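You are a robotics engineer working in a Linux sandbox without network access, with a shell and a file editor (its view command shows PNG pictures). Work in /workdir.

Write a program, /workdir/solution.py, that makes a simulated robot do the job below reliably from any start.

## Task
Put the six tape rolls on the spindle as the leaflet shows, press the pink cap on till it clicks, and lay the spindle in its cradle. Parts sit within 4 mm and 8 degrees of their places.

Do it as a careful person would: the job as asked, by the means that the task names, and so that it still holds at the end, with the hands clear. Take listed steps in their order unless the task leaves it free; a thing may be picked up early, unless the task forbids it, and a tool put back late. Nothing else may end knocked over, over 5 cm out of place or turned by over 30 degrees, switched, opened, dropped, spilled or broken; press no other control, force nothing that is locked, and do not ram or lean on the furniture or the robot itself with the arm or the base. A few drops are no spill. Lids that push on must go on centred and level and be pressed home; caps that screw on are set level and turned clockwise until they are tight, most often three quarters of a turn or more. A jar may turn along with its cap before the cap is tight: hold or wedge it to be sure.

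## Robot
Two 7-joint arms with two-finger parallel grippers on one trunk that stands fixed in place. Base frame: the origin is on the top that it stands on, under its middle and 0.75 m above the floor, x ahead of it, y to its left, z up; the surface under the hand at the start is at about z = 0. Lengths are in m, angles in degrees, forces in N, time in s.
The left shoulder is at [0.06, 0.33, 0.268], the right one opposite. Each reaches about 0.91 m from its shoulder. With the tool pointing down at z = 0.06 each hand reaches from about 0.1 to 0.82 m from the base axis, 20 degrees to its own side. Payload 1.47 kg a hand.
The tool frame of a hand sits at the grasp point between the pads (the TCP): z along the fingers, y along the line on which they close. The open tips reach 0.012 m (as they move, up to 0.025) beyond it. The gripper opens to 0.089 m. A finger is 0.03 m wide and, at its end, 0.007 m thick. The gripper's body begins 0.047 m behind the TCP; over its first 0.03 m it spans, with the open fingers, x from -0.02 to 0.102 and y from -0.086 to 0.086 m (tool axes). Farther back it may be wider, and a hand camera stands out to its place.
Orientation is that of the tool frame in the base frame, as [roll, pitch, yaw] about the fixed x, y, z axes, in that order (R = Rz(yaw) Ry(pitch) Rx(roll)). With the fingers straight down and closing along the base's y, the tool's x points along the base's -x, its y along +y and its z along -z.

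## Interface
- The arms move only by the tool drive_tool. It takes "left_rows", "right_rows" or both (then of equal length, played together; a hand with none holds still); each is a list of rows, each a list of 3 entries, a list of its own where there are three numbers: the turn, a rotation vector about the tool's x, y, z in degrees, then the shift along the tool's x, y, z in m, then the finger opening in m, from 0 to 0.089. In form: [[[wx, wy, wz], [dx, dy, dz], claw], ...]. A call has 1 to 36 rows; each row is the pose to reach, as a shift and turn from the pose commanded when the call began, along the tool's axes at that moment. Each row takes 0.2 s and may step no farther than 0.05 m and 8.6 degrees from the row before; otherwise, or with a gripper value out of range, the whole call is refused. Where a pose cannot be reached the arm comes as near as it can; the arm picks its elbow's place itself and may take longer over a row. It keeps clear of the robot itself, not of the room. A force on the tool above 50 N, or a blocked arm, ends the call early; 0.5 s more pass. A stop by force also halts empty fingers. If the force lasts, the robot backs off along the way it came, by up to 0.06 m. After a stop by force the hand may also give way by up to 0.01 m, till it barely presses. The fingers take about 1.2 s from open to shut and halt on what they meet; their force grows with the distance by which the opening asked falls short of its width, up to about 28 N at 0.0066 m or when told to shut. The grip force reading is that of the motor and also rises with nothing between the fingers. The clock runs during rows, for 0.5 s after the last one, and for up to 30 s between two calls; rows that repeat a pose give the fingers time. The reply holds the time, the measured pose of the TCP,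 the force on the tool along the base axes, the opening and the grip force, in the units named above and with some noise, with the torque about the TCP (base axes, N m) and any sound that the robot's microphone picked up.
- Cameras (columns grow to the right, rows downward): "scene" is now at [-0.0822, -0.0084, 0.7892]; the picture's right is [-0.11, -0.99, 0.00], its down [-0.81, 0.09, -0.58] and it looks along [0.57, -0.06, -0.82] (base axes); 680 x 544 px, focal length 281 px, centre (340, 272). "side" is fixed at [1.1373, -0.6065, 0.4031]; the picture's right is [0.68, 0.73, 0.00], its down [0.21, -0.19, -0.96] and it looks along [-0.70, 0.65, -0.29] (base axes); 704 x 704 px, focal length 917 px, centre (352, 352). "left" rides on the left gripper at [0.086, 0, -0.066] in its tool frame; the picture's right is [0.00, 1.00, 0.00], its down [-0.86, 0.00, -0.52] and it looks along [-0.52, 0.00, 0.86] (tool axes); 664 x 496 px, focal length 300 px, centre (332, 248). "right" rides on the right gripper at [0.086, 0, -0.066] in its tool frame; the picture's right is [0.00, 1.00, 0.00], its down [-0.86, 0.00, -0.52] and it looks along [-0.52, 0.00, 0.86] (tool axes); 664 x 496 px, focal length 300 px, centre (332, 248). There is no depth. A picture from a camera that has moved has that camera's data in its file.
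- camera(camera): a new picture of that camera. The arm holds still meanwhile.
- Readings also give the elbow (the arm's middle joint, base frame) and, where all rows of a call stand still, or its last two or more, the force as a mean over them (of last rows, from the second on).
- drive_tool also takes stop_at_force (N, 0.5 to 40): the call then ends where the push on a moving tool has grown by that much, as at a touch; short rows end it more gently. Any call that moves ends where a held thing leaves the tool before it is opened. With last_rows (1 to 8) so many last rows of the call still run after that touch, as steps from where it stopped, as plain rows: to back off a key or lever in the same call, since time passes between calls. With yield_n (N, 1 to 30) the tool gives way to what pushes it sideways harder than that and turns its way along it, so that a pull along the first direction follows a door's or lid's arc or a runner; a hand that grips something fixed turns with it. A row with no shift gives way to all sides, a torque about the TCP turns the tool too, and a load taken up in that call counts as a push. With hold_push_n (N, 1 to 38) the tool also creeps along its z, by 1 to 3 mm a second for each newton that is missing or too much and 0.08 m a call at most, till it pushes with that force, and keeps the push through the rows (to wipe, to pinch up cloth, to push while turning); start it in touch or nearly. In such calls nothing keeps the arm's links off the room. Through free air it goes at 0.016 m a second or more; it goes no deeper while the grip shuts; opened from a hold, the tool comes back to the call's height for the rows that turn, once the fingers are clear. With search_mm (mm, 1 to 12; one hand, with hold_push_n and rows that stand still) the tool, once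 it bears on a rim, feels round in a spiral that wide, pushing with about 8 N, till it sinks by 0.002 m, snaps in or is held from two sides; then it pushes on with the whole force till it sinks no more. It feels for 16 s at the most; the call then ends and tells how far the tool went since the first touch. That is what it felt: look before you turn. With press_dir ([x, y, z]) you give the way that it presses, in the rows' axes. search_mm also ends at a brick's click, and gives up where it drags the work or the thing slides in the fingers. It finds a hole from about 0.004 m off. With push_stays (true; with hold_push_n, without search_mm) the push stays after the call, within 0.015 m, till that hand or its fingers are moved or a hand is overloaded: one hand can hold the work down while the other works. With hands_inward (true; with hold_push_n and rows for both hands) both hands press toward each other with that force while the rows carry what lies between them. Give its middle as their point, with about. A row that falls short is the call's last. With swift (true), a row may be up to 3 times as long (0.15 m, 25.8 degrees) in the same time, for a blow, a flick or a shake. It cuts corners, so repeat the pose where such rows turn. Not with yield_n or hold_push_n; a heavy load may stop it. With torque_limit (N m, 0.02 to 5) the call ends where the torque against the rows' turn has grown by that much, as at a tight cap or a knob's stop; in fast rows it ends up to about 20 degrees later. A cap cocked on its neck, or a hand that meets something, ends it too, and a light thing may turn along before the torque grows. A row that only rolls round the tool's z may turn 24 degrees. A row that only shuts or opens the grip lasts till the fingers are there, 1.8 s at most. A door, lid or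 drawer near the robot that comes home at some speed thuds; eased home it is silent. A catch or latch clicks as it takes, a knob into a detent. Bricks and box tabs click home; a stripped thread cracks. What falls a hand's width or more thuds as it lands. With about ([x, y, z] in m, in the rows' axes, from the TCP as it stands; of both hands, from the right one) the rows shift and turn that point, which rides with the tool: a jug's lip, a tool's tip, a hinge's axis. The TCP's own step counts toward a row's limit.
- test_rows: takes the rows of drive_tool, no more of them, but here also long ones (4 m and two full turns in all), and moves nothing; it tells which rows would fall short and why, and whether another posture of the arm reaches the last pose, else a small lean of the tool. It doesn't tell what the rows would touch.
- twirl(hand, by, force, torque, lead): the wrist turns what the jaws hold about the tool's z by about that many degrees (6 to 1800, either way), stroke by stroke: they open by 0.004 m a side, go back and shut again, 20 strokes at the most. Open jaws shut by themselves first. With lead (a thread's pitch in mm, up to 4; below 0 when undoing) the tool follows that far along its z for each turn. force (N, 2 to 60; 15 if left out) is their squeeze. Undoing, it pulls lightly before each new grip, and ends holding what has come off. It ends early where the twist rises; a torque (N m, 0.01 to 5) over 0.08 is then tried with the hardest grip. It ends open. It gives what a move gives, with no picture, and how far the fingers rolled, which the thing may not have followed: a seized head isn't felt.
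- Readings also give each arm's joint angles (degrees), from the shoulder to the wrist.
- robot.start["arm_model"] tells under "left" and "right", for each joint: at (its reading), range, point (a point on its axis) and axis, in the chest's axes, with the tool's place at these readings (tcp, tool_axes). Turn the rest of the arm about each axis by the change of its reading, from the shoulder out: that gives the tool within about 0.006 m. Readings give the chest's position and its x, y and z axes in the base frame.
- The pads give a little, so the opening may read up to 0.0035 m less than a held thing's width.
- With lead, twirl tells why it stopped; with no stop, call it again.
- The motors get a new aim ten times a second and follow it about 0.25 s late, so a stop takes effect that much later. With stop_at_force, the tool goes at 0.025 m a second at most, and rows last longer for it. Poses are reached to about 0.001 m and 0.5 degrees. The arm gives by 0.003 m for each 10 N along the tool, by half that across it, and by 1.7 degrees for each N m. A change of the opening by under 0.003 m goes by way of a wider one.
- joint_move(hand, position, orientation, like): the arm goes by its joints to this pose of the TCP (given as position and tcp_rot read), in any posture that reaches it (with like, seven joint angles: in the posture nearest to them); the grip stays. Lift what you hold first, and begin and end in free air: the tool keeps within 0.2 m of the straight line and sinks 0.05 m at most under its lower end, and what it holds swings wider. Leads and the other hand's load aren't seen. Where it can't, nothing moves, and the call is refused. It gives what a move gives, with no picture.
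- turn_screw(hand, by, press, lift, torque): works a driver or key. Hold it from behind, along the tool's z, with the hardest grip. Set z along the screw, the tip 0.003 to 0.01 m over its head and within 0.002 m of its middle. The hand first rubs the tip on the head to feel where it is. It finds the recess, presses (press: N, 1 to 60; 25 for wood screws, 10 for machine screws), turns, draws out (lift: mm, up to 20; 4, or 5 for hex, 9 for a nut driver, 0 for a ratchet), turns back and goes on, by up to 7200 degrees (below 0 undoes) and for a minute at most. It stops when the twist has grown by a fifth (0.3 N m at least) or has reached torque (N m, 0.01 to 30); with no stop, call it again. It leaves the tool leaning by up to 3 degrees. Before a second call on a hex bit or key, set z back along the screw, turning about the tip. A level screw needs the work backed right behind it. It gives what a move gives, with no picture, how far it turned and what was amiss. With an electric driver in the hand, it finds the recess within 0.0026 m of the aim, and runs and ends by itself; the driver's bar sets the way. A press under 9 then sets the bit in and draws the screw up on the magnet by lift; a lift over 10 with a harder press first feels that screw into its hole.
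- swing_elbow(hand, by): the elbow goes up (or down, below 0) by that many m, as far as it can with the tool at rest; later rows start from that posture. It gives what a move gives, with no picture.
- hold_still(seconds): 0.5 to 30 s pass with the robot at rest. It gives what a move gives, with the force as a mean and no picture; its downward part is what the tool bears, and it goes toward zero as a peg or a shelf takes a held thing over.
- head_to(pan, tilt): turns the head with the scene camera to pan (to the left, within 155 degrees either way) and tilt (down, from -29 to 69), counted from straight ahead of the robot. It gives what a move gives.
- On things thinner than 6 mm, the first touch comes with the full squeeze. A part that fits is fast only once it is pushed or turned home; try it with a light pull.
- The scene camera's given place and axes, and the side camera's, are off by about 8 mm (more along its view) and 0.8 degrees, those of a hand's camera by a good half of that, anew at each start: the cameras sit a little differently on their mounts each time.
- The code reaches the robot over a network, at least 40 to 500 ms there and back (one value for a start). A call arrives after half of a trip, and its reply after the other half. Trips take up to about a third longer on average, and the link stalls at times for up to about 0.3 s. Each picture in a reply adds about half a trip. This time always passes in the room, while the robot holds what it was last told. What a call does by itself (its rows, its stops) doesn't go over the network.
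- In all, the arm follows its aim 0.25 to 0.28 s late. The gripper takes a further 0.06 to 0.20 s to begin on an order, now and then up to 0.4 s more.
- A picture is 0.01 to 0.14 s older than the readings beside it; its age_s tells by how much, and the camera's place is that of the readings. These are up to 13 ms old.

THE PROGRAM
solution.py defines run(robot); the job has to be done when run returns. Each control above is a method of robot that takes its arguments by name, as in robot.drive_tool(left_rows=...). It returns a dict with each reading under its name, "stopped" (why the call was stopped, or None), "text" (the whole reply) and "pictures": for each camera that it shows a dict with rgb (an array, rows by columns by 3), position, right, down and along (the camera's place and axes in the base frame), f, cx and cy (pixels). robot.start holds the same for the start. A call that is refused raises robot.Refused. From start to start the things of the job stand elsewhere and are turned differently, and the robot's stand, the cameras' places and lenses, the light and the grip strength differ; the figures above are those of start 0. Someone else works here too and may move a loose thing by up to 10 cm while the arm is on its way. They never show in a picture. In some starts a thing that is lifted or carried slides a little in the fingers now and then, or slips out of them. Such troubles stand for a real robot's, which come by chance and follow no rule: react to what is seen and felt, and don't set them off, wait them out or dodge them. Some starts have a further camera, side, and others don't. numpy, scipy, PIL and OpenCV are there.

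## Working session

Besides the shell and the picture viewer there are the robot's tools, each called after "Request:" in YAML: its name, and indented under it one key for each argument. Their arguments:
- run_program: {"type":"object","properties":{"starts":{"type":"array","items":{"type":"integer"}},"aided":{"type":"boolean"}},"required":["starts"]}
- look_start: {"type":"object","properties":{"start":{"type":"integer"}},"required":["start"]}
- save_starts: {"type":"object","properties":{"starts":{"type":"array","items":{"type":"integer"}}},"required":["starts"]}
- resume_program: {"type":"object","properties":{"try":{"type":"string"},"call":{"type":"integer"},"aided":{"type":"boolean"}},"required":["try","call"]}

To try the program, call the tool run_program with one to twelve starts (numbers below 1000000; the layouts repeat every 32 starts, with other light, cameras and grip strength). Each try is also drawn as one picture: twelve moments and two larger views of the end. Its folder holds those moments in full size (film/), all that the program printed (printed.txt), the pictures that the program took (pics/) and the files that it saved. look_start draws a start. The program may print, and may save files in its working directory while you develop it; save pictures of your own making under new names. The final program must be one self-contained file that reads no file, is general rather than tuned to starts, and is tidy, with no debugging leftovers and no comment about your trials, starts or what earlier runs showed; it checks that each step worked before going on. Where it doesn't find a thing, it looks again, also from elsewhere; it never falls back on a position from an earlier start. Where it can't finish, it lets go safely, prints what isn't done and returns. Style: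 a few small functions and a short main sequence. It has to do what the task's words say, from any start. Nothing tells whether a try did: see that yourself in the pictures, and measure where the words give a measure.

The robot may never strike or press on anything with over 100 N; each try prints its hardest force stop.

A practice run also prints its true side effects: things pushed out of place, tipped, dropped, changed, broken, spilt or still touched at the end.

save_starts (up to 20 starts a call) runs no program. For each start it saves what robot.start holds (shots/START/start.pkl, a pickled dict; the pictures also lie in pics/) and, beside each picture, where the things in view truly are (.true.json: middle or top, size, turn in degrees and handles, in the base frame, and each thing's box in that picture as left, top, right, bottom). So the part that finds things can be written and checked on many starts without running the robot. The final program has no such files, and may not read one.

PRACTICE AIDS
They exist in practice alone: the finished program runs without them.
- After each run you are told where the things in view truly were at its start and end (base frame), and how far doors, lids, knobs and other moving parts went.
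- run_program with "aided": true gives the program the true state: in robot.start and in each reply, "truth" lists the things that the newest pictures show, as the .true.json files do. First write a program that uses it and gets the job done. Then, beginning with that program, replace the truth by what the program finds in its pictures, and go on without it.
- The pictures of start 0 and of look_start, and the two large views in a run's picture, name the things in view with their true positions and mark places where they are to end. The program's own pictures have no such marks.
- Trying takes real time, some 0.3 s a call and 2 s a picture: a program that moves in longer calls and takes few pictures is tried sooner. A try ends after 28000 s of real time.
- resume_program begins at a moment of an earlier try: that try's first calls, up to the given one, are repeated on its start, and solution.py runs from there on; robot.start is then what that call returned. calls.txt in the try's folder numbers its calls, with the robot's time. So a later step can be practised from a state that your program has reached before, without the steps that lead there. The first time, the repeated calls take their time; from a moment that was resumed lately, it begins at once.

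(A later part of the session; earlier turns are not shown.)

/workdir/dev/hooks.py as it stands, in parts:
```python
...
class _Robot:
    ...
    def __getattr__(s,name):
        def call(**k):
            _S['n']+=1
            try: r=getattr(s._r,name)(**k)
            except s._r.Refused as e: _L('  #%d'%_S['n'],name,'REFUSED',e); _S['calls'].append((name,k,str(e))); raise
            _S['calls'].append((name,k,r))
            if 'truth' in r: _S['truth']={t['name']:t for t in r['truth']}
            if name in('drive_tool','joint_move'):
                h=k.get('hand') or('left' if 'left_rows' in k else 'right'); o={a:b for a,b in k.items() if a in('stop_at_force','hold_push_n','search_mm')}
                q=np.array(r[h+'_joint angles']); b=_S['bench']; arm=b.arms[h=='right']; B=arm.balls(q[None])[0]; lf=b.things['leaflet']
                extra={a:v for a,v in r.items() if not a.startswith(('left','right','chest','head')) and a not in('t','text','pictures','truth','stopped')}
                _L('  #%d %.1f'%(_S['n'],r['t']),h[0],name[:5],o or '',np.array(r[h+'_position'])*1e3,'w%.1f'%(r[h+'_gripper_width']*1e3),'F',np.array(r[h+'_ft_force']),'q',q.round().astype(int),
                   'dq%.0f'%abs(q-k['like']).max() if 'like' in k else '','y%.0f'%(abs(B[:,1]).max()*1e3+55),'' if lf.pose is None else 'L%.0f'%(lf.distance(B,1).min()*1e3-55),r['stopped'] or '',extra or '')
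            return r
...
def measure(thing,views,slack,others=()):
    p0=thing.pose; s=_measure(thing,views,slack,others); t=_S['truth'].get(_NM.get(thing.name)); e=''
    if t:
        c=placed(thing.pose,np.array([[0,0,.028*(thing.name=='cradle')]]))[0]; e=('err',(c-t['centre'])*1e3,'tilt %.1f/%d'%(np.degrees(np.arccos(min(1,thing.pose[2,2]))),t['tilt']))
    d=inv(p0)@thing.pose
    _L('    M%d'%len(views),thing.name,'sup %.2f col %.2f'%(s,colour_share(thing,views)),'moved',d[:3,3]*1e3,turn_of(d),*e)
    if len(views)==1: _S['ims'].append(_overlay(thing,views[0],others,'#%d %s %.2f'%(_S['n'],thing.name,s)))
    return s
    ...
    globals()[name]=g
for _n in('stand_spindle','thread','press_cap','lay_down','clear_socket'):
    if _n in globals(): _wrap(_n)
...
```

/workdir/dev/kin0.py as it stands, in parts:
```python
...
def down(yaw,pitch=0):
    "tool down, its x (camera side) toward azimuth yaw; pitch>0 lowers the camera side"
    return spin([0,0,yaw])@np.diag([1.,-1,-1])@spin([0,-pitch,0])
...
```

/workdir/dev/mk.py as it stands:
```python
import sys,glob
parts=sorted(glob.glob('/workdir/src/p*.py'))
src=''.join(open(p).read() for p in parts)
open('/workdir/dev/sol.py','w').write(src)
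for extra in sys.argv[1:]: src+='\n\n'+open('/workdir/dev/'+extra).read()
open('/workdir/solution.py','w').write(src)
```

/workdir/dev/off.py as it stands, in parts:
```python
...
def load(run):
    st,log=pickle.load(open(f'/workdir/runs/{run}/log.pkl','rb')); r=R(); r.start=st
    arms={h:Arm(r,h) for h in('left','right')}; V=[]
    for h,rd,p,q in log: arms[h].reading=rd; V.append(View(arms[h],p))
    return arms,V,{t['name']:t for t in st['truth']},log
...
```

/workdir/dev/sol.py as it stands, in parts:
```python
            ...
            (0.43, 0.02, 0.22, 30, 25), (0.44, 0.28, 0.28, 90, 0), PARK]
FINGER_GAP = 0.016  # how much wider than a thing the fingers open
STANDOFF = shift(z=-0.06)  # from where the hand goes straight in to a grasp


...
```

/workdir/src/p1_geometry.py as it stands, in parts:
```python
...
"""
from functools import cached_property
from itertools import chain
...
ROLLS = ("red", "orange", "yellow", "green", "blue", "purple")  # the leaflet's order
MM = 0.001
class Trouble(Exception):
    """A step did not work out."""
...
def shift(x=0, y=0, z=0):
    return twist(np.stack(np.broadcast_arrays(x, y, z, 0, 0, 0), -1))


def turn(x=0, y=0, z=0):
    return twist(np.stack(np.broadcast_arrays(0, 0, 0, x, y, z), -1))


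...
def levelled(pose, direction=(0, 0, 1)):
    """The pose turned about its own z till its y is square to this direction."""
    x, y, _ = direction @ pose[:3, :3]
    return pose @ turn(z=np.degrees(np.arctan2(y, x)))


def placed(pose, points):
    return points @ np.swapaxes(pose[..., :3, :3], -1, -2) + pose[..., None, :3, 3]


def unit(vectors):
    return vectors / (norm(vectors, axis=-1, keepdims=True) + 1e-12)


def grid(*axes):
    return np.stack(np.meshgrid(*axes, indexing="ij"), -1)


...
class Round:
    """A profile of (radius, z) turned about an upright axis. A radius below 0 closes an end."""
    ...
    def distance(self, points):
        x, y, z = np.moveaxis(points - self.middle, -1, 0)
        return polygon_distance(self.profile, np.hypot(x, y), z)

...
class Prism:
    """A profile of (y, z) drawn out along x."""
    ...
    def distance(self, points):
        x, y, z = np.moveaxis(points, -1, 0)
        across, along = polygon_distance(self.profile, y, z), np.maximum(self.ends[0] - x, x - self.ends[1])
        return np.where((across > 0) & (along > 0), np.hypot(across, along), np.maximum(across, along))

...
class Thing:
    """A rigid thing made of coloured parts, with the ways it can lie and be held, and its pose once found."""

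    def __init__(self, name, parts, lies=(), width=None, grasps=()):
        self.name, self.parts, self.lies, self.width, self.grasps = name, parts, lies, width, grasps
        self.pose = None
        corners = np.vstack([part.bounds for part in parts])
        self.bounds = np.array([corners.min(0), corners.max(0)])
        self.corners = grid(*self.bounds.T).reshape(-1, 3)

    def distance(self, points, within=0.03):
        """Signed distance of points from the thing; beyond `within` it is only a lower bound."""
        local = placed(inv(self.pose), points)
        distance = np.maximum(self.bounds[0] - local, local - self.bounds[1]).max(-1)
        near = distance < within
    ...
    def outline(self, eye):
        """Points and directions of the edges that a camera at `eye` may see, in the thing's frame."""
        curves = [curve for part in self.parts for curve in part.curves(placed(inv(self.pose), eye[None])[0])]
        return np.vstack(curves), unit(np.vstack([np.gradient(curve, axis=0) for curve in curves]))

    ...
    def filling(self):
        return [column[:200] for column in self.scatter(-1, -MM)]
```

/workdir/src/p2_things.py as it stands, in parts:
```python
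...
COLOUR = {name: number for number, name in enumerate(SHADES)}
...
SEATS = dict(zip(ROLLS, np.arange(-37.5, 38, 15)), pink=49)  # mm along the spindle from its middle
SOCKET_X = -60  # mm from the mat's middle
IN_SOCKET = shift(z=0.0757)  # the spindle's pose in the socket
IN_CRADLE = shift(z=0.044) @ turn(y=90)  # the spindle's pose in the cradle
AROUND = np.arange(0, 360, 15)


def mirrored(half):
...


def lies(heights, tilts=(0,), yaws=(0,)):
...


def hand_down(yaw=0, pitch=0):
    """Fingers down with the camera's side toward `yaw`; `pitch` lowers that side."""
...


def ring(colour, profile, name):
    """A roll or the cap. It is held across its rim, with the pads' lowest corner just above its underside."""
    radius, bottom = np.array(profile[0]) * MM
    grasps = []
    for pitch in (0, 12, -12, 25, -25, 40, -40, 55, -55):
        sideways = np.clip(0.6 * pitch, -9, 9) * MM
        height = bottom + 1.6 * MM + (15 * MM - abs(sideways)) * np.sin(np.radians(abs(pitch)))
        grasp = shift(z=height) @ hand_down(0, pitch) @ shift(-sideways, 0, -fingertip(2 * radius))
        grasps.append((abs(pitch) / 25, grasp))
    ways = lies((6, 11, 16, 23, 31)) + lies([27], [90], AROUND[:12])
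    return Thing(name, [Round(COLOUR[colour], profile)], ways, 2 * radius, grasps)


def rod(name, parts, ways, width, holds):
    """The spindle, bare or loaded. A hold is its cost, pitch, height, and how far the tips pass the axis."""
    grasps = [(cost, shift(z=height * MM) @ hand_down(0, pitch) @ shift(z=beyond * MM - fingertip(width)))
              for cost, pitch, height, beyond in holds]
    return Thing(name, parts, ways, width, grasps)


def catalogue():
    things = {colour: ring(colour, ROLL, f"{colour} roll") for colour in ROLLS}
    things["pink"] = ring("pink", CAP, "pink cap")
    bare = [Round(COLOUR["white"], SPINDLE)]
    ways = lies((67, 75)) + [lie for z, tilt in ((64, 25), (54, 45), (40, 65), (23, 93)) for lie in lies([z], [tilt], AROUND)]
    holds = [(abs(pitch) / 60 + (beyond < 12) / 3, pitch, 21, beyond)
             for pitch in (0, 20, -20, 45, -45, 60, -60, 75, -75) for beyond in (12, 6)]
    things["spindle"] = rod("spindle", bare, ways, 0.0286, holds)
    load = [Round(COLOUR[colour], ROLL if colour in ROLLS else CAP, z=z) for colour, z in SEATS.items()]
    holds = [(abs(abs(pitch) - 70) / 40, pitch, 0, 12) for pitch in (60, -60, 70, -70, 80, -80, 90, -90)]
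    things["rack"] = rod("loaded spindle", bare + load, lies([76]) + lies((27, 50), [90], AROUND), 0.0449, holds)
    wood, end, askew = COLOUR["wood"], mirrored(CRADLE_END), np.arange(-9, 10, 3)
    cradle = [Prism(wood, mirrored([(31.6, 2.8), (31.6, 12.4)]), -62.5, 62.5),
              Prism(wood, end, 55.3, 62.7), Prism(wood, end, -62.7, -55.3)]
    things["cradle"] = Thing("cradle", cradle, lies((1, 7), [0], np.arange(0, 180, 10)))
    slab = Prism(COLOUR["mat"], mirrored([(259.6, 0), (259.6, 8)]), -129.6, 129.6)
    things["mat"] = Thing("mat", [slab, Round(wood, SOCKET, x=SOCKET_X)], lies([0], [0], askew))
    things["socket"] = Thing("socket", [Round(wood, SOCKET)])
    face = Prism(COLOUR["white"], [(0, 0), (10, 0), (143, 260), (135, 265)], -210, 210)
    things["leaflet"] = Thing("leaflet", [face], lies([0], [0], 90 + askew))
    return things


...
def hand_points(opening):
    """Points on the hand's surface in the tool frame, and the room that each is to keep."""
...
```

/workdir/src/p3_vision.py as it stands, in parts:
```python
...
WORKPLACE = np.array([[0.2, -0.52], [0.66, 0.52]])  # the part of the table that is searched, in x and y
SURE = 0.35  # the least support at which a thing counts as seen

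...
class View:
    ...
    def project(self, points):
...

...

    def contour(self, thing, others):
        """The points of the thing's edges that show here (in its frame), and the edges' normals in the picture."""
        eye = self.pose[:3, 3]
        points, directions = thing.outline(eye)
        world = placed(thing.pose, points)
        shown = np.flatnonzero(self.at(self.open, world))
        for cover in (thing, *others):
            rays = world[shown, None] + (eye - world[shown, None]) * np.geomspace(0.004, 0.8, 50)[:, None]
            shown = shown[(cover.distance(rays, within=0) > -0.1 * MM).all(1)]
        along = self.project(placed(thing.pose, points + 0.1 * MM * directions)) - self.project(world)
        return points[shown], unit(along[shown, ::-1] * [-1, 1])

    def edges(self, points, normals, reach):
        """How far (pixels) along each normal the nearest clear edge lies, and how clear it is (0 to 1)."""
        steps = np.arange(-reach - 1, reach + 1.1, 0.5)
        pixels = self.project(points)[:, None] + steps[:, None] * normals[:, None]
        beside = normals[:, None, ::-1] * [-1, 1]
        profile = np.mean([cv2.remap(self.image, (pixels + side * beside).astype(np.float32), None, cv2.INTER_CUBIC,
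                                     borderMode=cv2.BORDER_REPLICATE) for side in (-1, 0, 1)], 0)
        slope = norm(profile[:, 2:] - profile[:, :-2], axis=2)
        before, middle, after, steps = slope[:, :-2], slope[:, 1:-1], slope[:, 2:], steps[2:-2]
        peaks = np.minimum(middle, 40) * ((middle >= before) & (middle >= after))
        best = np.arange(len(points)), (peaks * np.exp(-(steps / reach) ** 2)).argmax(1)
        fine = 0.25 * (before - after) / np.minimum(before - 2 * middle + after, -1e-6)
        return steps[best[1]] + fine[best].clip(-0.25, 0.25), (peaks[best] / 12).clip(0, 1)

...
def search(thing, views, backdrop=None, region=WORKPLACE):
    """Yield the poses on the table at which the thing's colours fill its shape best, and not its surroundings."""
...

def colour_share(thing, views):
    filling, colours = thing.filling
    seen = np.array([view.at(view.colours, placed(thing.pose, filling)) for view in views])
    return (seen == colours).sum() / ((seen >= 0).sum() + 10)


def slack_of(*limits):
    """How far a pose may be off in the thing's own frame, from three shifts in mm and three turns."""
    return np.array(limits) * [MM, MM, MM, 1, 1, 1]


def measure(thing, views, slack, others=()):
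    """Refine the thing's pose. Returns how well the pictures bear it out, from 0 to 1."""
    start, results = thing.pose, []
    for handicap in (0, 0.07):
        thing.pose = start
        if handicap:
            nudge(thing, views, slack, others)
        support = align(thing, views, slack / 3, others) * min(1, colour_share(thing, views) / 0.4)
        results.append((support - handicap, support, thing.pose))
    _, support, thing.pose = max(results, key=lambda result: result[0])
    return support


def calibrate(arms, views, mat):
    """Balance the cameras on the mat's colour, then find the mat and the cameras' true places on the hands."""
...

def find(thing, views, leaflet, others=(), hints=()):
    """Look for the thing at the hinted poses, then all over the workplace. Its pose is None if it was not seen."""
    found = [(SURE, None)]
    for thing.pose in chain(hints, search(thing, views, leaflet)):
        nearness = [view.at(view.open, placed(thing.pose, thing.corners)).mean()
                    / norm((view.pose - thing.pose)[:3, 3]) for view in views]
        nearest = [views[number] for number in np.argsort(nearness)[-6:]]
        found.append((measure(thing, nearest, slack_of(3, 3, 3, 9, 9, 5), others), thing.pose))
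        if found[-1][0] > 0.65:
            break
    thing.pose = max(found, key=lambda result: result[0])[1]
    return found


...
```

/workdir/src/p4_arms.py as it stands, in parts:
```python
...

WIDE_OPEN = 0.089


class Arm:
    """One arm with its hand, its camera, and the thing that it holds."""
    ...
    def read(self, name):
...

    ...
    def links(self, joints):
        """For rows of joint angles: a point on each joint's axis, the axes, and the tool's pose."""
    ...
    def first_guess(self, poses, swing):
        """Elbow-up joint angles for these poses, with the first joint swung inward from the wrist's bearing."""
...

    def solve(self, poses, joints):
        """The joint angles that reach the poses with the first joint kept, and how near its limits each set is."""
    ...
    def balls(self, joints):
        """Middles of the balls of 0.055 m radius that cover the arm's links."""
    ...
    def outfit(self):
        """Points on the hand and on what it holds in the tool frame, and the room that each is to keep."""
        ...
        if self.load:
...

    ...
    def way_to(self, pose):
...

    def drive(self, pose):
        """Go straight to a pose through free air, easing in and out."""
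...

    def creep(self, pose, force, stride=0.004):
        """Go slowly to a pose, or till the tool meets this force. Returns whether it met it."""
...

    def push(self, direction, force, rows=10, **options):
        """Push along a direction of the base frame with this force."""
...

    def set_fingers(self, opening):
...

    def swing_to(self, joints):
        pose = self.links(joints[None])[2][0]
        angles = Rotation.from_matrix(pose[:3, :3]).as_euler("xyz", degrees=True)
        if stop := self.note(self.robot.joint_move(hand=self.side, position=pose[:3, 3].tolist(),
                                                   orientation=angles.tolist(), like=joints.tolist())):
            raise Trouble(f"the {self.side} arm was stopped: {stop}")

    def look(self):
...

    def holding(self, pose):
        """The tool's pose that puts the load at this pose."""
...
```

View /workdir/runs/010_start20/fits2.png

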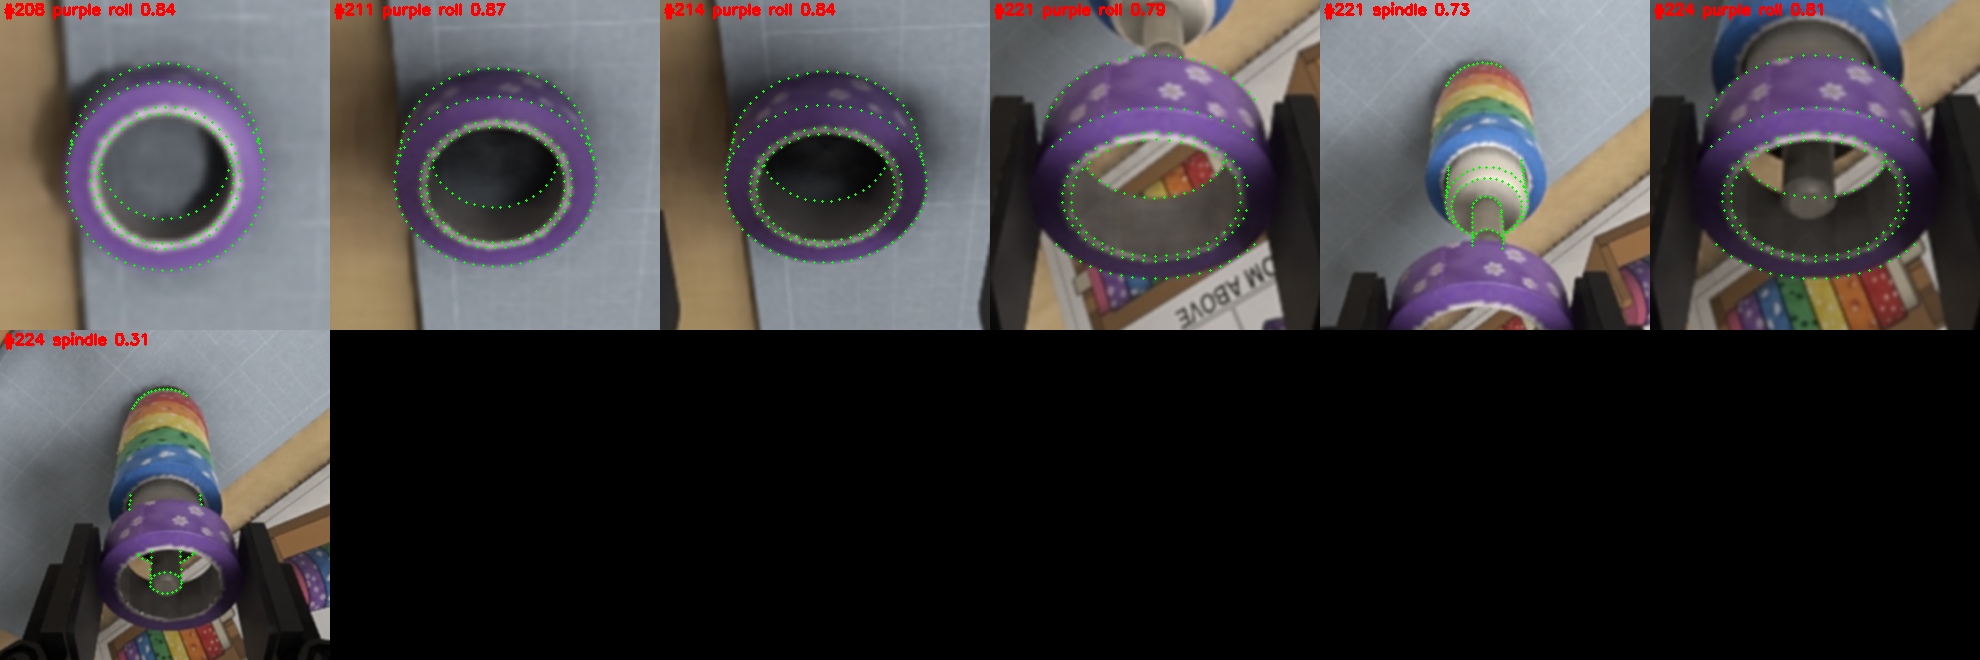

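```bash
cd /workdir; python3 - <<'EOF'
p='src/p3_vision.py'; s=open(p).read()
old=s[s.index('    def contour(self, thing, others):'):s.index('    def edges(self')]
new='''    def shown(self, points, covers):
        """The numbers of the points that lie in the picture and are hidden by none of these things."""
        shown, eye = np.flatnonzero(self.at(self.open, points)), self.pose[:3, 3]
        rays = points[:, None] + (eye - points[:, None]) * np.geomspace(0.004, 0.8, 50)[:, None]
        for cover in covers:
            shown = shown[(cover.distance(rays[shown], within=0) > -0.1 * MM).all(1)]
        return shown

    def contour(self, thing, others):
        """The points of the thing's edges that show here (in its frame), and the edges' normals in the picture."""
        points, directions = thing.outline(self.pose[:3, 3])
        world = placed(thing.pose, points)
        shown = self.shown(world, [thing, *others])
        along = self.project(placed(thing.pose, points + 0.1 * MM * directions)) - self.project(world)
        return points[shown], unit(along[shown, ::-1] * [-1, 1])

'''
s=s.replace(old,new)
old=s[s.index('def colour_share('):s.index('def slack_of(')]
new='''def colour_share(thing, views, others):
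    """The share of the thing that shows in its proper colour."""
    points, colours = placed(thing.pose, thing.filling[0]), thing.filling[1]
    suits = np.concatenate([(view.at(view.colours, points) == colours)[view.shown(points, others)] for view in views])
    return (suits.sum() + 1) / (len(suits) + 4)


'''
s=s.replace(old,new)
s=s.replace("colour_share(thing, views) / 0.4","colour_share(thing, views, others) / 0.4")
old=s[s.index('def find(thing'):]
new='''def find(thing, views, leaflet, others, hints):
    """Look for the thing at the hinted poses, then all over the workplace. Its pose is None if it was not seen."""
    found = [(SURE, None)]
    for thing.pose in chain(hints, search(thing, views, leaflet)):
        nearness = [view.at(view.open, placed(thing.pose, thing.corners)).mean()
                    / norm((view.pose - thing.pose)[:3, 3]) for view in views]
        nearest = [views[number] for number in np.argsort(nearness)[-6:]]
        found.append((measure(thing, nearest, slack_of(3, 3, 3, 9, 9, 5), others), thing.pose))
        if found[-1][0] > 0.65:
            break
    thing.pose = max(found, key=lambda result: result[0])[1]


def find_leaflet(leaflet, views):
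    """The leaflet is found by its foot, which stands out against the table."""
    foot = Prism(COLOUR["white"], [(0, 0), (40, 0), (40, 12), (6, 12)], *leaflet.bounds[:, 0] / MM)
    for leaflet.pose in search(Thing(leaflet.name, [foot], leaflet.lies), views, region=BACK_STRIP):
        if measure(leaflet, views, slack_of(15, 8, 0, 0, 0, 2)) > 0.25:
            return
    leaflet.pose = None
'''
s=s.replace(old,new)
s=s.replace('''SURE = 0.35''','''BACK_STRIP = np.array([[0.1, -0.5], [0.4, 0.5]])  # and the part in which the leaflet is searched
SURE = 0.35''')
open(p,'w').write(s)

p='src/p2_things.py'; s=open(p).read()
s=s.replace('''        grasps.append((abs(pitch) / 25, grasp))
''','''        grasps += [(abs(pitch) / 25, side @ grasp) for side in EITHER_SIDE_UP]
''')
s=s.replace('''AROUND = np.arange(0, 360, 15)
''','''EITHER_SIDE_UP = turn(x=[0, 180])
AROUND = np.arange(0, 360, 15)
''')
s=s.replace('''    return Thing(name, [Round(COLOUR[colour], profile)], ways, 2 * radius, grasps)
''','''    rests = shift(z=MAT_TOP * MM - bottom) @ EITHER_SIDE_UP
    return Thing(name, [Round(COLOUR[colour], profile)], ways, 2 * radius, grasps, rests)
''')
s=s.replace('''def rod(name, parts, ways, width, holds):''','''def rod(name, parts, ways, width, holds, rests):''')
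s=s.replace('''    return Thing(name, parts, ways, width, grasps)
''','''    return Thing(name, parts, ways, width, grasps, np.array(rests))
''')
s=s.replace('''rod("spindle", bare, ways, 0.0286, holds)''','''rod("spindle", bare, ways, 0.0286, holds, lies([75]) + lies([24], [95], AROUND[::6]))''')
s=s.replace('''    things["rack"] = rod("loaded spindle", bare + load, lies([76]) + lies((27, 50), [90], AROUND), 0.0449, holds)
''','''    ways = lies([76]) + lies((27, 50), [90], AROUND)
    things["rack"] = rod("loaded spindle", bare + load, ways, 0.0449, holds, lies([30], [90], AROUND[::6]))
''')
s=s.replace('''SOCKET_X = -60  # mm from the mat's middle
IN_SOCKET = shift(z=0.0757)''','''MAT_TOP = 8  # mm above the table
SOCKET_X = -60  # mm from the mat's middle
IN_SOCKET = shift(z=0.0767)''')
s=s.replace("mirrored([(259.6, 0), (259.6, 8)])","mirrored([(259.6, 0), (259.6, MAT_TOP)])")
open(p,'w').write(s)

p='src/p1_geometry.py'; s=open(p).read()
s=s.replace('''    """A rigid thing made of coloured parts, with the ways it can lie and be held, and its pose once found."""

    def __init__(self, name, parts, lies=(), width=None, grasps=()):
        self.name, self.parts, self.lies, self.width, self.grasps = name, parts, lies, width, grasps
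        self.pose = None
''','''    """A rigid thing of coloured parts: the ways it may lie, be held and be set down, and its pose once found."""

    def __init__(self, name, parts, lies=(), width=None, grasps=(), rests=()):
        self.name, self.parts, self.lies, self.pose = name, parts, lies, None
        self.width, self.grasps, self.rests = width, grasps, rests
''')
open(p,'w').write(s)
EOF
cat > src/p5_bench.py <<'EOF'


# ---------------------------------------------------------------- moving among the things

LANE = (-0.27, 0.55)  # each arm keeps between these distances to its own side of the trunk
PARK = (0.44, 0.37, 0.3, 0, 0)  # x, y to the arm's side, z, yaw to the arm's side, pitch
LOOKOUTS = np.array([(0.42, 0.18, 0.3, -170, 0), (0.46, 0.06, 0.26, -90, 0), (0.55, 0.14, 0.26, 0, 0),
                     (0.43, 0.02, 0.22, 30, 25), (0.44, 0.28, 0.28, 90, 0)])
ELSEWHERE = np.outer([0, 1, -1], [0.015, 0.03, -0.01, 20, 5])  # how the lookouts change from survey to survey
FINGER_GAP = 0.016  # how much wider than a thing the fingers open
STANDOFF = shift(z=-0.06)  # from where the hand goes straight in to a grasp


class Bench:
    """Both arms and all the things, as last seen."""

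    def __init__(self, robot):
        self.arms, self.things = [Arm(robot, "left"), Arm(robot, "right")], catalogue()
        self.mounted = []  # the colours that are on the spindle
        self.setbacks = 0  # how often the step at hand has failed

    def __getitem__(self, key):
        if self.things[key].pose is None:
            raise Trouble(f"the {self.things[key].name} was not found")
        return self.things[key]

    def holder(self, thing):
        return next((arm for arm in self.arms if arm.load is thing), None)

    def known(self, *ignored):
        return [thing for thing in self.things.values() if thing.pose is not None and thing not in ignored]

    def standing(self, *ignored):
        return [thing for thing in self.known(*ignored) if not self.holder(thing)]

    def covers(self, thing):
        """The things that may hide some of this one."""
        return self.known(thing, self.things["mat"], self.things["leaflet"])

    def sits(self, key, base, seat):
        """Whether a round thing is let go at this pose on the base thing, however it is turned about its axis."""
        thing, base = self.things[key], self.things[base]
        if thing.pose is None or base.pose is None or self.holder(thing):
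            return False
        off = inv(base.pose @ seat) @ thing.pose
        return norm(off[:2, 3]) < 0.003 and abs(off[2, 3]) < 0.004 and norm(off[:2, 2]) < 0.1

    def crowding(self, points, margin, wanted, ignored=None, arm=None):
        """A cost for each set of points: 0 with the wanted room beyond the margin, endless without the margin."""
        low, high = points.reshape(-1, 3).min(0) - 0.1, points.reshape(-1, 3).max(0) + 0.1
        rooms = [points[..., 2]]
        if arm:
            rooms += [arm.sign * points[..., 1] - LANE[0], LANE[1] - arm.sign * points[..., 1]]
        for thing in self.standing(ignored):
            corners = placed(thing.pose, thing.corners)
            if (corners.max(0) > low).all() and (corners.min(0) < high).all():
                rooms.append(thing.distance(points, np.max(margin) + wanted))
        rooms = np.array([(room - margin).reshape(len(points), -1).min(1) for room in rooms])
        return np.where(rooms.min(0) > 0, 2 * (np.clip(1 - rooms / wanted, 0, 1) ** 2).sum(0), np.inf)

    def above(self, arm, poses, extra=0):
        """The poses, raised till the hand and its load pass over everything but the leaflet."""
        tops = [placed(thing.pose, thing.corners)[:, 2].max() for thing in self.standing(self.things["leaflet"])]
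        lowest = placed(poses, arm.outfit()[0])[..., 2].min(-1)
        return shift(z=np.maximum(max(tops, default=0.15) + 0.03 + extra - lowest, 0)) @ poses

    def hand_cost(self, poses, thing):
        """How tight it is for the hand to come to these grasps of a thing, from above or from its standoff."""
        (wide, room), shut = hand_points(thing.width + FINGER_GAP), hand_points(thing.width)
        cost = np.where(poses[:, 2, 2] < -0.1, 0, np.inf)
        way = [poses, poses @ shift(z=-0.03), poses @ STANDOFF, shift(z=0.05) @ poses,
               shift(z=0.05) @ poses @ STANDOFF, shift(z=0.1) @ poses]
        for stops, points, room in ((poses[:, None], *shut), (np.stack(way, 1), wide, room)):
            free = np.isfinite(cost)
            if free.any():
                cost[free] = np.maximum(cost[free], self.crowding(placed(stops[free], points), room, 0.015, thing))
        return cost

    def postures(self, arm, poses, entries, cost=0):
        """For each pose, a cost and the best joint angles above its entry, from which it is reached straight."""
        cost, joints = cost + np.zeros(len(poses)), np.zeros((len(poses), 7))
        free = np.flatnonzero(np.isfinite(cost))
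        if len(free):
            swings = np.repeat([0, 20, 40, -20], len(free))
            low, high = (np.tile(each, (4, 1, 1)) for each in (poses[free], self.above(arm, entries[free])))
            upper, upper_spare = arm.solve(high, arm.first_guess(high, swings))
            lower, lower_spare = arm.solve(low, upper)
            spare = np.minimum(upper_spare, lower_spare)
            strain = np.where(spare > 6, np.clip(1 - spare / 35, 0, 1) ** 2 * 2, np.inf)
            strain += abs(swings) / 100 + np.clip(25 - upper[:, 0], 0, None) / 30 + abs(lower[:, 1]) / 100
            strain += self.crowding(np.stack([arm.balls(upper), arm.balls(lower)], 1), 0.055, 0.04, arm=arm)
            strain += abs(upper - arm.read("joint angles")).max(1) / 600
            strain += np.random.default_rng(self.setbacks).uniform(0, self.setbacks / 2, len(strain))
            best = strain.reshape(4, -1).argmin(0) * len(free) + np.arange(len(free))
            cost[free], joints[free] = cost[free] + strain[best], upper[best]
        return cost, joints

    def travel(self, arm, joints):
        """Rise, then swing to these joint angles' pose, at a height at which the whole way is free."""
        goal, (points, room) = arm.links(joints[None])[2], arm.outfit()
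        for extra in (0, 0.04, 0.1, 0.16):
            ends = self.above(arm, np.array([arm.pose, goal[0]]), extra)
            first, last = arm.solve(ends, np.array([arm.read("joint angles"), joints]))[0]
            way = np.linspace(first, last, 16)
            if np.isfinite(self.crowding(placed(arm.links(way)[2], points)[None], room + 0.012, 0.01)):
                if ends[0, 2, 3] > arm.pose[2, 3] + 0.003:
                    arm.drive(ends[0])
                return arm.swing_to(last)
        raise Trouble(f"the {arm.side} arm has no free way")

    def station(self, arm, x, y, z, yaw, pitch):
        pose = (shift(x, arm.sign * y, z) @ hand_down(arm.sign * yaw, pitch))[None]
        cost, joints = self.postures(arm, pose, pose)
        if np.isfinite(cost[0]) and norm(arm.way_to(pose[0])[:3]) > 0.005:
            self.travel(arm, joints[0])

    def park(self, busy=None):
        """Bring the arms to their own sides, the one that is farther in first."""
        for arm in sorted(self.arms, key=lambda arm: arm.sign * arm.pose[1, 3]):
            if arm is not busy:
                self.station(arm, *PARK)

    def plan_grasp(self, thing, goals):
        """The arm, grasp and joint angles with which a thing is best picked up to be put at one of these poses."""
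        likings, grasps = (np.array(column) for column in zip(*thing.grasps))
        grasps = turn(z=AROUND) @ grasps[:, None]
        picks, puts = (thing.pose @ grasps).reshape(-1, 4, 4), (goals @ grasps[:, :, None]).reshape(-1, 4, 4)
        pick_room, put_room, plans = self.hand_cost(picks, thing), self.hand_cost(puts, thing), []
        for arm in self.arms:
            put_cost = self.postures(arm, puts, puts, put_room)[0].reshape(len(grasps), -1).min(1)
            cost = pick_room + np.repeat(likings + put_cost, len(AROUND))
            cost, joints = self.postures(arm, picks, picks @ STANDOFF, cost)
            plans.append((cost.min(), arm, grasps.reshape(-1, 4, 4)[cost.argmin()], joints[cost.argmin()]))
        cost, *plan = min(plans, key=lambda plan: plan[0])
        if not np.isfinite(cost):
            raise Trouble(f"no hand can get at the {thing.name}")
        return plan

    def take(self, thing, goals):
        """Pick a thing up in such a way that it can be put at one of these poses. Returns the arm."""
        if self.holder(thing):
            return self.holder(thing)
        thing.pose = levelled(thing.pose)
        arm, grasp, joints = self.plan_grasp(thing, goals)
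        self.park(busy=arm)
        self.travel(arm, joints)
        arm.claw = thing.width + FINGER_GAP
        self.check(thing, arm.look(), slack_of(2, 2, 1, 3, 3, 0))
        arm.drive(thing.pose @ grasp @ STANDOFF)
        for short in (0.03, 0):
            self.check(thing, arm.look(), slack_of(2, 2, 1, 3, 3, 0))
            if arm.creep(thing.pose @ grasp @ shift(z=-short), 5):
                arm.drive(arm.pose @ shift(z=-0.03))
                raise Trouble(f"the fingers met something at the {thing.name}")
        arm.grab(thing)
        arm.creep(shift(z=0.02) @ arm.pose, 15)
        return arm

    def check(self, thing, view, slack):
        """Measure a thing anew in a close picture."""
        before = thing.pose
        if measure(thing, [view], slack, self.covers(thing)) < SURE:
            thing.pose = before
            raise Trouble(f"the {thing.name} is not where it should be")

    def sight(self, arm, base, slack):
        """Measure the base thing, and how the load sits in the fingers, in which it may have slid."""
        view = arm.look()
        self.check(arm.load, view, slack_of(4, 0.5, 4, 1, 6, 0))
        arm.grip = inv(arm.pose) @ arm.load.pose
        self.check(base, view, slack)

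    def bring(self, arm, base, goals):
        """Carry the load to above one of these poses on the base thing. Returns that pose."""
        goals = (goals[:, None] @ turn(z=AROUND)).reshape(-1, 4, 4)
        puts = arm.holding(base.pose @ goals)
        cost, joints = self.postures(arm, puts, puts, self.hand_cost(puts, arm.load))
        if not np.isfinite(cost.min()):
            raise Trouble(f"the {arm.load.name} cannot be brought to the {base.name} as it is held")
        self.park(busy=arm)
        self.travel(arm, joints[cost.argmin()])
        return goals[cost.argmin()]

    def set_aside(self, thing):
        """Put a thing on one of the roomiest spots of the mat."""
        mat, spots = self["mat"], grid(np.linspace(0, 0.09, 4), np.linspace(-0.19, 0.19, 13), [0]).reshape(-1, 3)
        points = placed(mat.pose, spots + [0, 0, 0.02])
        room = np.min([other.distance(points, 1) for other in self.standing(thing, mat)], 0)
        goals = (shift(*spots[np.argsort(room)[-2:]].T)[:, None] @ thing.rests).reshape(-1, 4, 4)
        arm = self.take(thing, mat.pose @ goals)
        put = arm.holding(mat.pose @ self.bring(arm, mat, goals))
        arm.drive(shift(z=0.03) @ put)
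        arm.creep(shift(z=-0.002) @ put, 3, 0.003)
        arm.release()

    def free_hands(self):
        for arm in self.arms:
            if arm.load:
                self.set_aside(arm.load)

    def look_round(self, attempt):
        """Pictures of the table from each free hand."""
        views, free = [], [arm for arm in self.arms if not arm.load]
        for arm in free:
            arm.set_fingers(min(arm.opening + FINGER_GAP, WIDE_OPEN))
        self.park()
        for arm in free:
            arm.set_fingers(WIDE_OPEN)
            for lookout in (*LOOKOUTS + ELSEWHERE[attempt % 3], PARK):
                self.station(arm, *lookout)
                views.append(arm.look())
        return views

    def locate(self, key, views, hints=()):
        thing = self.things[key]
        if not self.holder(thing):
            hints = [pose for pose in (thing.pose, *hints) if pose is not None]
            find(thing, views, self["leaflet"], self.covers(thing), hints)

    def survey(self, attempt):
        """Find all things, from other places at each attempt."""
        views, things = self.look_round(attempt), self.things
        if things["socket"].pose is None:
            calibrate(self.arms, views, things["mat"])
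            things["socket"].pose = things["mat"].pose @ shift(x=SOCKET_X * MM)
        find_leaflet(things["leaflet"], views)
        self.locate("cradle", views)
        if "pink" in self.mounted:
            return self.locate("rack", views)
        self.locate("spindle", views)
        on_spindle = self.sits("spindle", "socket", IN_SOCKET)
        self.mounted = self.mounted if on_spindle else []
        for colour, seat in SEATS.items():
            if colour not in self.mounted:
                heights = np.arange(seat, 66, 9) * MM
                self.locate(colour, views, things["spindle"].pose @ shift(z=heights) if on_spindle else ())
EOF
cat > src/p6_job.py <<'EOF'


# ---------------------------------------------------------------- the job

ATTEMPTS = 12
DOWN = np.array([0, 0, -1.0])
STAYS = slack_of(1, 1, 0.3, 0, 0, 0)  # how far off the socket may be
SWAYS = slack_of(1.5, 1.5, 0.3, 1, 1, 0)  # and the spindle in the socket
STANDS = slack_of(2, 2, 0.5, 1, 1, 1.5)  # and the cradle
SETTLES = slack_of(1.5, 1.5, 2, 2, 2, 0)  # and a thing that was let go


def height_on(base, thing):
    return (inv(base.pose) @ thing.pose)[2, 3]


def slide_on(bench, thing, base, goals, entry, slack):
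    """Fetch a thing and lower it to a goal on the base thing; the two first meet with it at the height `entry`."""
    arm = bench.take(thing, base.pose @ goals)
    goal = bench.bring(arm, base, goals)

    def at(height):
        return arm.holding(base.pose @ shift(z=height - goal[2, 3]) @ goal)

    for above in (0.008, 0.003):
        bench.sight(arm, base, slack)
        arm.drive(at(entry + above))
    if arm.creep(at(entry - 0.006), 4, 0.0015):
        arm.push(DOWN, 8, search_mm=4)
    if height_on(base, thing) > entry - 0.004:
        raise Trouble(f"the {thing.name} does not go in")
    arm.creep(at(goal[2, 3]), 5, 0.003)
    return arm


def confirm(bench, arm, key, base, seat):
    """Let go of the load and see that it has come to rest at its seat on the base thing."""
    arm.release()
    thing = bench[key]
    thing.pose = bench[base].pose @ seat
    bench.check(thing, arm.look(), SETTLES)
    if not bench.sits(key, base, seat):
        raise Trouble(f"the {thing.name} has not settled")


def stand_spindle(bench):
    """Clear the socket's surroundings and stand the spindle in it, flange down."""
    if bench.sits("spindle", "socket", IN_SOCKET):
        return
    for colour in SEATS:
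        if norm((bench[colour].pose - bench["socket"].pose)[:2, 3]) < 0.06:
            bench.set_aside(bench[colour])
    arm = slide_on(bench, bench["spindle"], bench["socket"], IN_SOCKET[None], IN_SOCKET[2, 3] + 0.014, STAYS)
    confirm(bench, arm, "spindle", "socket", IN_SOCKET)


def thread(bench, colour):
    """Slide a roll onto the spindle as far as the palm allows; it glides the rest of the way."""
    seat = shift(z=SEATS[colour] * MM)
    if not bench.sits(colour, "spindle", seat):
        goals = shift(z=max(SEATS[colour] + 1, 11) * MM) @ EITHER_SIDE_UP
        arm = slide_on(bench, bench[colour], bench["spindle"], goals, 0.055, SWAYS)
        confirm(bench, arm, colour, "spindle", seat)
    bench.mounted.append(colour)


def press_cap(bench):
    seat = shift(z=SEATS["pink"] * MM)
    arm = slide_on(bench, bench["pink"], bench["spindle"], seat @ EITHER_SIDE_UP, 0.072, SWAYS)
    arm.push(DOWN, 25, 20)
    confirm(bench, arm, "pink", "spindle", seat)
    bench.mounted.append("pink")
    bench.things["rack"].pose = bench["spindle"].pose
    for key in ("spindle", *SEATS):
        bench.things[key].pose = None


def lay_down(bench):
    """Lift the loaded spindle out of the socket and lay its pins in the cradle's slots."""
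    if bench.sits("rack", "cradle", IN_CRADLE):
        return
    cradle, goals = bench["cradle"], turn(z=[0, 180]) @ IN_CRADLE
    arm = bench.take(bench["rack"], cradle.pose @ goals)
    goal = bench.bring(arm, cradle, goals)
    for above in (0.04, 0.036):
        bench.sight(arm, cradle, STANDS)
        arm.drive(arm.holding(cradle.pose @ shift(z=above) @ goal))
    arm.creep(arm.holding(cradle.pose @ shift(z=-0.002) @ goal), 3, 0.002)
    confirm(bench, arm, "rack", "cradle", goal)


def assemble(bench):
    """Do what is still to be done."""
    if "pink" not in bench.mounted:
        stand_spindle(bench)
        for colour in ROLLS[len(bench.mounted):]:
            thread(bench, colour)
        press_cap(bench)
    lay_down(bench)


def run(robot):
    bench, troubles = Bench(robot), (Trouble, robot.Refused)
    for attempt in range(ATTEMPTS):
        progress = len(bench.mounted)
        try:
            bench.survey(attempt)
            if bench.setbacks > 2:
                bench.free_hands()
            assemble(bench)
            break
        except troubles as trouble:
            print(f"Setback: {trouble}.")
            bench.setbacks = bench.setbacks + 1 if len(bench.mounted) == progress else 1
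    else:
        missing = [bench.things[colour].name for colour in SEATS if colour not in bench.mounted]
        print(f"Not done: the spindle is not in its cradle. Not on it: {', '.join(missing) or 'nothing'}.")
    for last_step in (bench.free_hands, bench.park):
        with suppress(*troubles):
            last_step()
EOF
python3 - <<'EOF'
p='/workdir/src/p1_geometry.py'; s=open(p).read()
s=s.replace("from functools import cached_property","from contextlib import suppress\nfrom functools import cached_property"); open(p,'w').write(s)
p='/workdir/src/p5_bench.py'; s=open(p).read()
a='''FINGER_GAP = 0.016  # how much wider than a thing the fingers open
STANDOFF = shift(z=-0.06)  # from where the hand goes straight in to a grasp
'''
s=s.replace(a,''); open(p,'w').write(s)
p='/workdir/src/p4_arms.py'; s=open(p).read()
s=s.replace("WIDE_OPEN = 0.089\n","WIDE_OPEN = 0.089\n"+a)
s=s.replace('''    def swing_to(self, joints):''','''    def grab(self, thing):
        self.set_fingers(0)
        self.load, self.grip = thing, levelled(inv(self.pose) @ thing.pose, (0, 1, 0)) @ turn(z=90)

    def release(self):
        """Open the fingers and draw back from the load."""
        opening, self.load = self.load.width + FINGER_GAP, None
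        self.set_fingers(opening)
        self.drive(self.pose @ STANDOFF)

    def swing_to(self, joints):''')
open(p,'w').write(s)
p='/workdir/dev/hooks.py'; s=open(p).read()
s=s.replace("colour_share(thing,views))","colour_share(thing,views,others))")
s=s.replace("('stand_spindle','thread','press_cap','lay_down','clear_socket')","('stand_spindle','thread','press_cap','lay_down')")
s=s.replace("r['stopped'] or '',extra or '')","r['stopped'] or '',extra or '',' | '.join(l for l in r['text'].split('\\n') if not l.startswith(('left','right','chest','head','t:','truth'))) if o.get('hold_push_n') else '')")
open(p,'w').write(s)
EOF
cd dev; python3 mk.py hooks.py; python3 -c "import sol"; python3 - <<'EOF'
import pickle
st,calls=pickle.load(open('/workdir/runs/010_start20/calls.pkl','rb'))
print(calls[89][2]['text'][:1500]); print(calls[89][2].keys())
EOF
```

```text
t: 178.1
left_position: [0.4397, 0.3701, 0.2996]
left_tcp_rot: [-180.0, 0.0, 0.1]
left_ft_force: [-0.3, 0.8, -0.2]
left_mean force: [-0.03, 0.08, 0.0]
left_moment: [0.04, 0.02, 0.02]
left_gripper_width: 0.0886
left_grip_force: 0.1
left_joint angles: [13.1, -19.8, -16.4, 124.2, -5.6, 74.9, -0.8]
left_elbow: [0.0111, 0.3563, 0.5618]
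right_position: [0.3937, -0.0384, 0.1066]
right_tcp_rot: [-179.7, -12.2, 30.1]
right_ft_force: [0.4, 0.1, 0.4]
right_mean force: [-0.04, -0.02, -0.14]
right_moment: [0.03, 0.01, -0.02]
right_gripper_width: 0.0613
right_grip_force: 0.0
right_joint angles: [40.7, -0.2, 0.8, 143.7, -5.2, 24.6, 16.0]
right_elbow: [0.0991, -0.2963, 0.5648]
right joints allow a turn about the tool's z of: [150.0, -190.0]
chest position: [0.0, -0.0001, 0.268]
chest axes: [[1.0, 0.0, 0.0], [0.0, 1.0, 0.0], [0.0, 0.0, 1.0]]
head pan, tilt: [-3.4, 54.4]
dict_keys(['stopped', 'text', 't', 'left_position', 'left_tcp_rot', 'left_ft_force', 'left_mean force', 'left_moment', 'left_gripper_width', 'left_grip_force', 'left_joint angles', 'left_elbow', 'right_position', 'right_tcp_rot', 'right_ft_force', 'right_mean force', 'right_moment', 'right_gripper_width', 'right_grip_force', 'right_joint angles', 'right_elbow', "right joints allow a turn about the tool's z of", 'chest position', 'chest axes', 'head pan, tilt', 'truth', 'pictures'])
```

Request:
run_program:
  starts: [20,6]
  aided: true

```text
start 20: the program ran to its end; ended at 1493 s after 705 calls; force stops 0; side effects: none; picture: runs/011_start20/film.png
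truly, at the start (base frame, m): wooden cradle middle [0.516, -0.04, 0.036], turned 90.0 degrees; tape spindle middle [0.468, -0.18, 0.075], turned 17.0 degrees; red tape roll middle [0.353, 0.091, 0.016], turned -164.0 degrees; orange tape roll middle [0.342, -0.118, 0.016], turned 122.0 degrees; yellow tape roll middle [0.594, 0.047, 0.012], turned -90.0 degrees; green tape roll middle [0.611, -0.248, 0.008], turned -2.0 degrees; blue tape roll middle [0.611, -0.09, 0.008], turned -35.0 degrees; purple tape roll middle [0.448, 0.198, 0.016], turned 30.0 degrees; end cap middle [0.581, 0.176, 0.012], turned -66.0 degrees; rack leaflet middle [0.186, -0.035, 0.133], turned 92.0 degrees; tape board middle [0.45, -0.04, 0.012], turned 90.0 degrees
truly, at the end (base frame, m): wooden cradle middle [0.516, -0.04, 0.036], turned 90.0 degrees; tape spindle middle [0.39, -0.04, 0.077], turned 42.0 degrees; red tape roll middle [0.39, -0.039, 0.038], turned 169.0 degrees; orange tape roll middle [0.39, -0.039, 0.053], turned 145.0 degrees; yellow tape roll middle [0.39, -0.04, 0.068], turned -134.0 degrees; green tape roll middle [0.39, -0.04, 0.083], turned 26.0 degrees; blue tape roll middle [0.39, -0.04, 0.098], turned 12.0 degrees; purple tape roll middle [0.39, -0.04, 0.113], turned 28.0 degrees; end cap middle [0.39, -0.04, 0.127], turned -95.0 degrees; tape board middle [0.45, -0.04, 0.012], turned 90.0 degrees
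Setback: the loaded spindle is not where it should be.
Setback: the loaded spindle was not found.
Setback: the loaded spindle was not found.
Setback: the loaded spindle was not found.
Setback: the loaded spindle was not found.
Setback: the loaded spindle was not found.
Setback: the loaded spindle was not found.
Setback: the loaded spindle was not found.
Setback: the loaded spindle was not found.
Setback: the loaded spindle was not found.
Setback: the loaded spindle was not found.
Setback: the loaded spindle was not found.
Not done: the spindle is not in its cradle. Not on it: nothing.

start 6: the program ran to its end; ended at 1495 s after 715 calls; force stops 0; side effects: none; picture: runs/011_start6/film.png
truly, at the start (base frame, m): wooden cradle middle [0.391, -0.197, 0.036], turned -152.0 degrees; tape spindle middle [0.35, 0.268, 0.075], turned 4.0 degrees; red tape roll middle [0.526, 0.189, 0.016], turned -47.0 degrees; orange tape roll middle [0.317, 0.184, 0.015], turned 145.0 degrees; yellow tape roll middle [0.577, 0.281, 0.016], turned 64.0 degrees; green tape roll middle [0.557, -0.291, 0.008], turned 178.0 degrees; blue tape roll middle [0.492, -0.053, 0.016], turned 0.0 degrees; purple tape roll middle [0.352, 0.091, 0.016], turned 48.0 degrees; end cap middle [0.472, 0.044, 0.012], turned 1.0 degrees; rack leaflet middle [0.175, 0.06, 0.133], turned 90.0 degrees; tape board middle [0.45, 0.06, 0.012], turned 90.0 degrees
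truly, at the end (base frame, m): wooden cradle middle [0.391, -0.197, 0.036], turned -152.0 degrees; tape spindle middle [0.39, 0.06, 0.077], turned 95.0 degrees; red tape roll middle [0.39, 0.06, 0.038], turned -124.0 degrees; orange tape roll middle [0.39, 0.06, 0.053], turned -140.0 degrees; yellow tape roll middle [0.391, 0.059, 0.068], turned -44.0 degrees; green tape roll middle [0.391, 0.06, 0.083], turned -165.0 degrees; blue tape roll middle [0.391, 0.059, 0.098], turned 9.0 degrees; purple tape roll middle [0.39, 0.059, 0.113], turned 60.0 degrees; end cap middle [0.391, 0.06, 0.128], turned 55.0 degrees; tape board middle [0.45, 0.06, 0.012], turned 90.0 degrees
Setback: the spindle does not go in.
Setback: the loaded spindle is not where it should be.
Setback: the loaded spindle was not found.
Setback: the loaded spindle was not found.
Setback: the loaded spindle was not found.
Setback: the loaded spindle was not found.
Setback: the loaded spindle was not found.
Setback: the loaded spindle was not found.
Setback: the loaded spindle was not found.
Setback: the loaded spindle was not found.
Setback: the loaded spindle was not found.
Setback: the loaded spindle was not found.
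Not done: the spindle is not in its cradle. Not on it: nothing.
```

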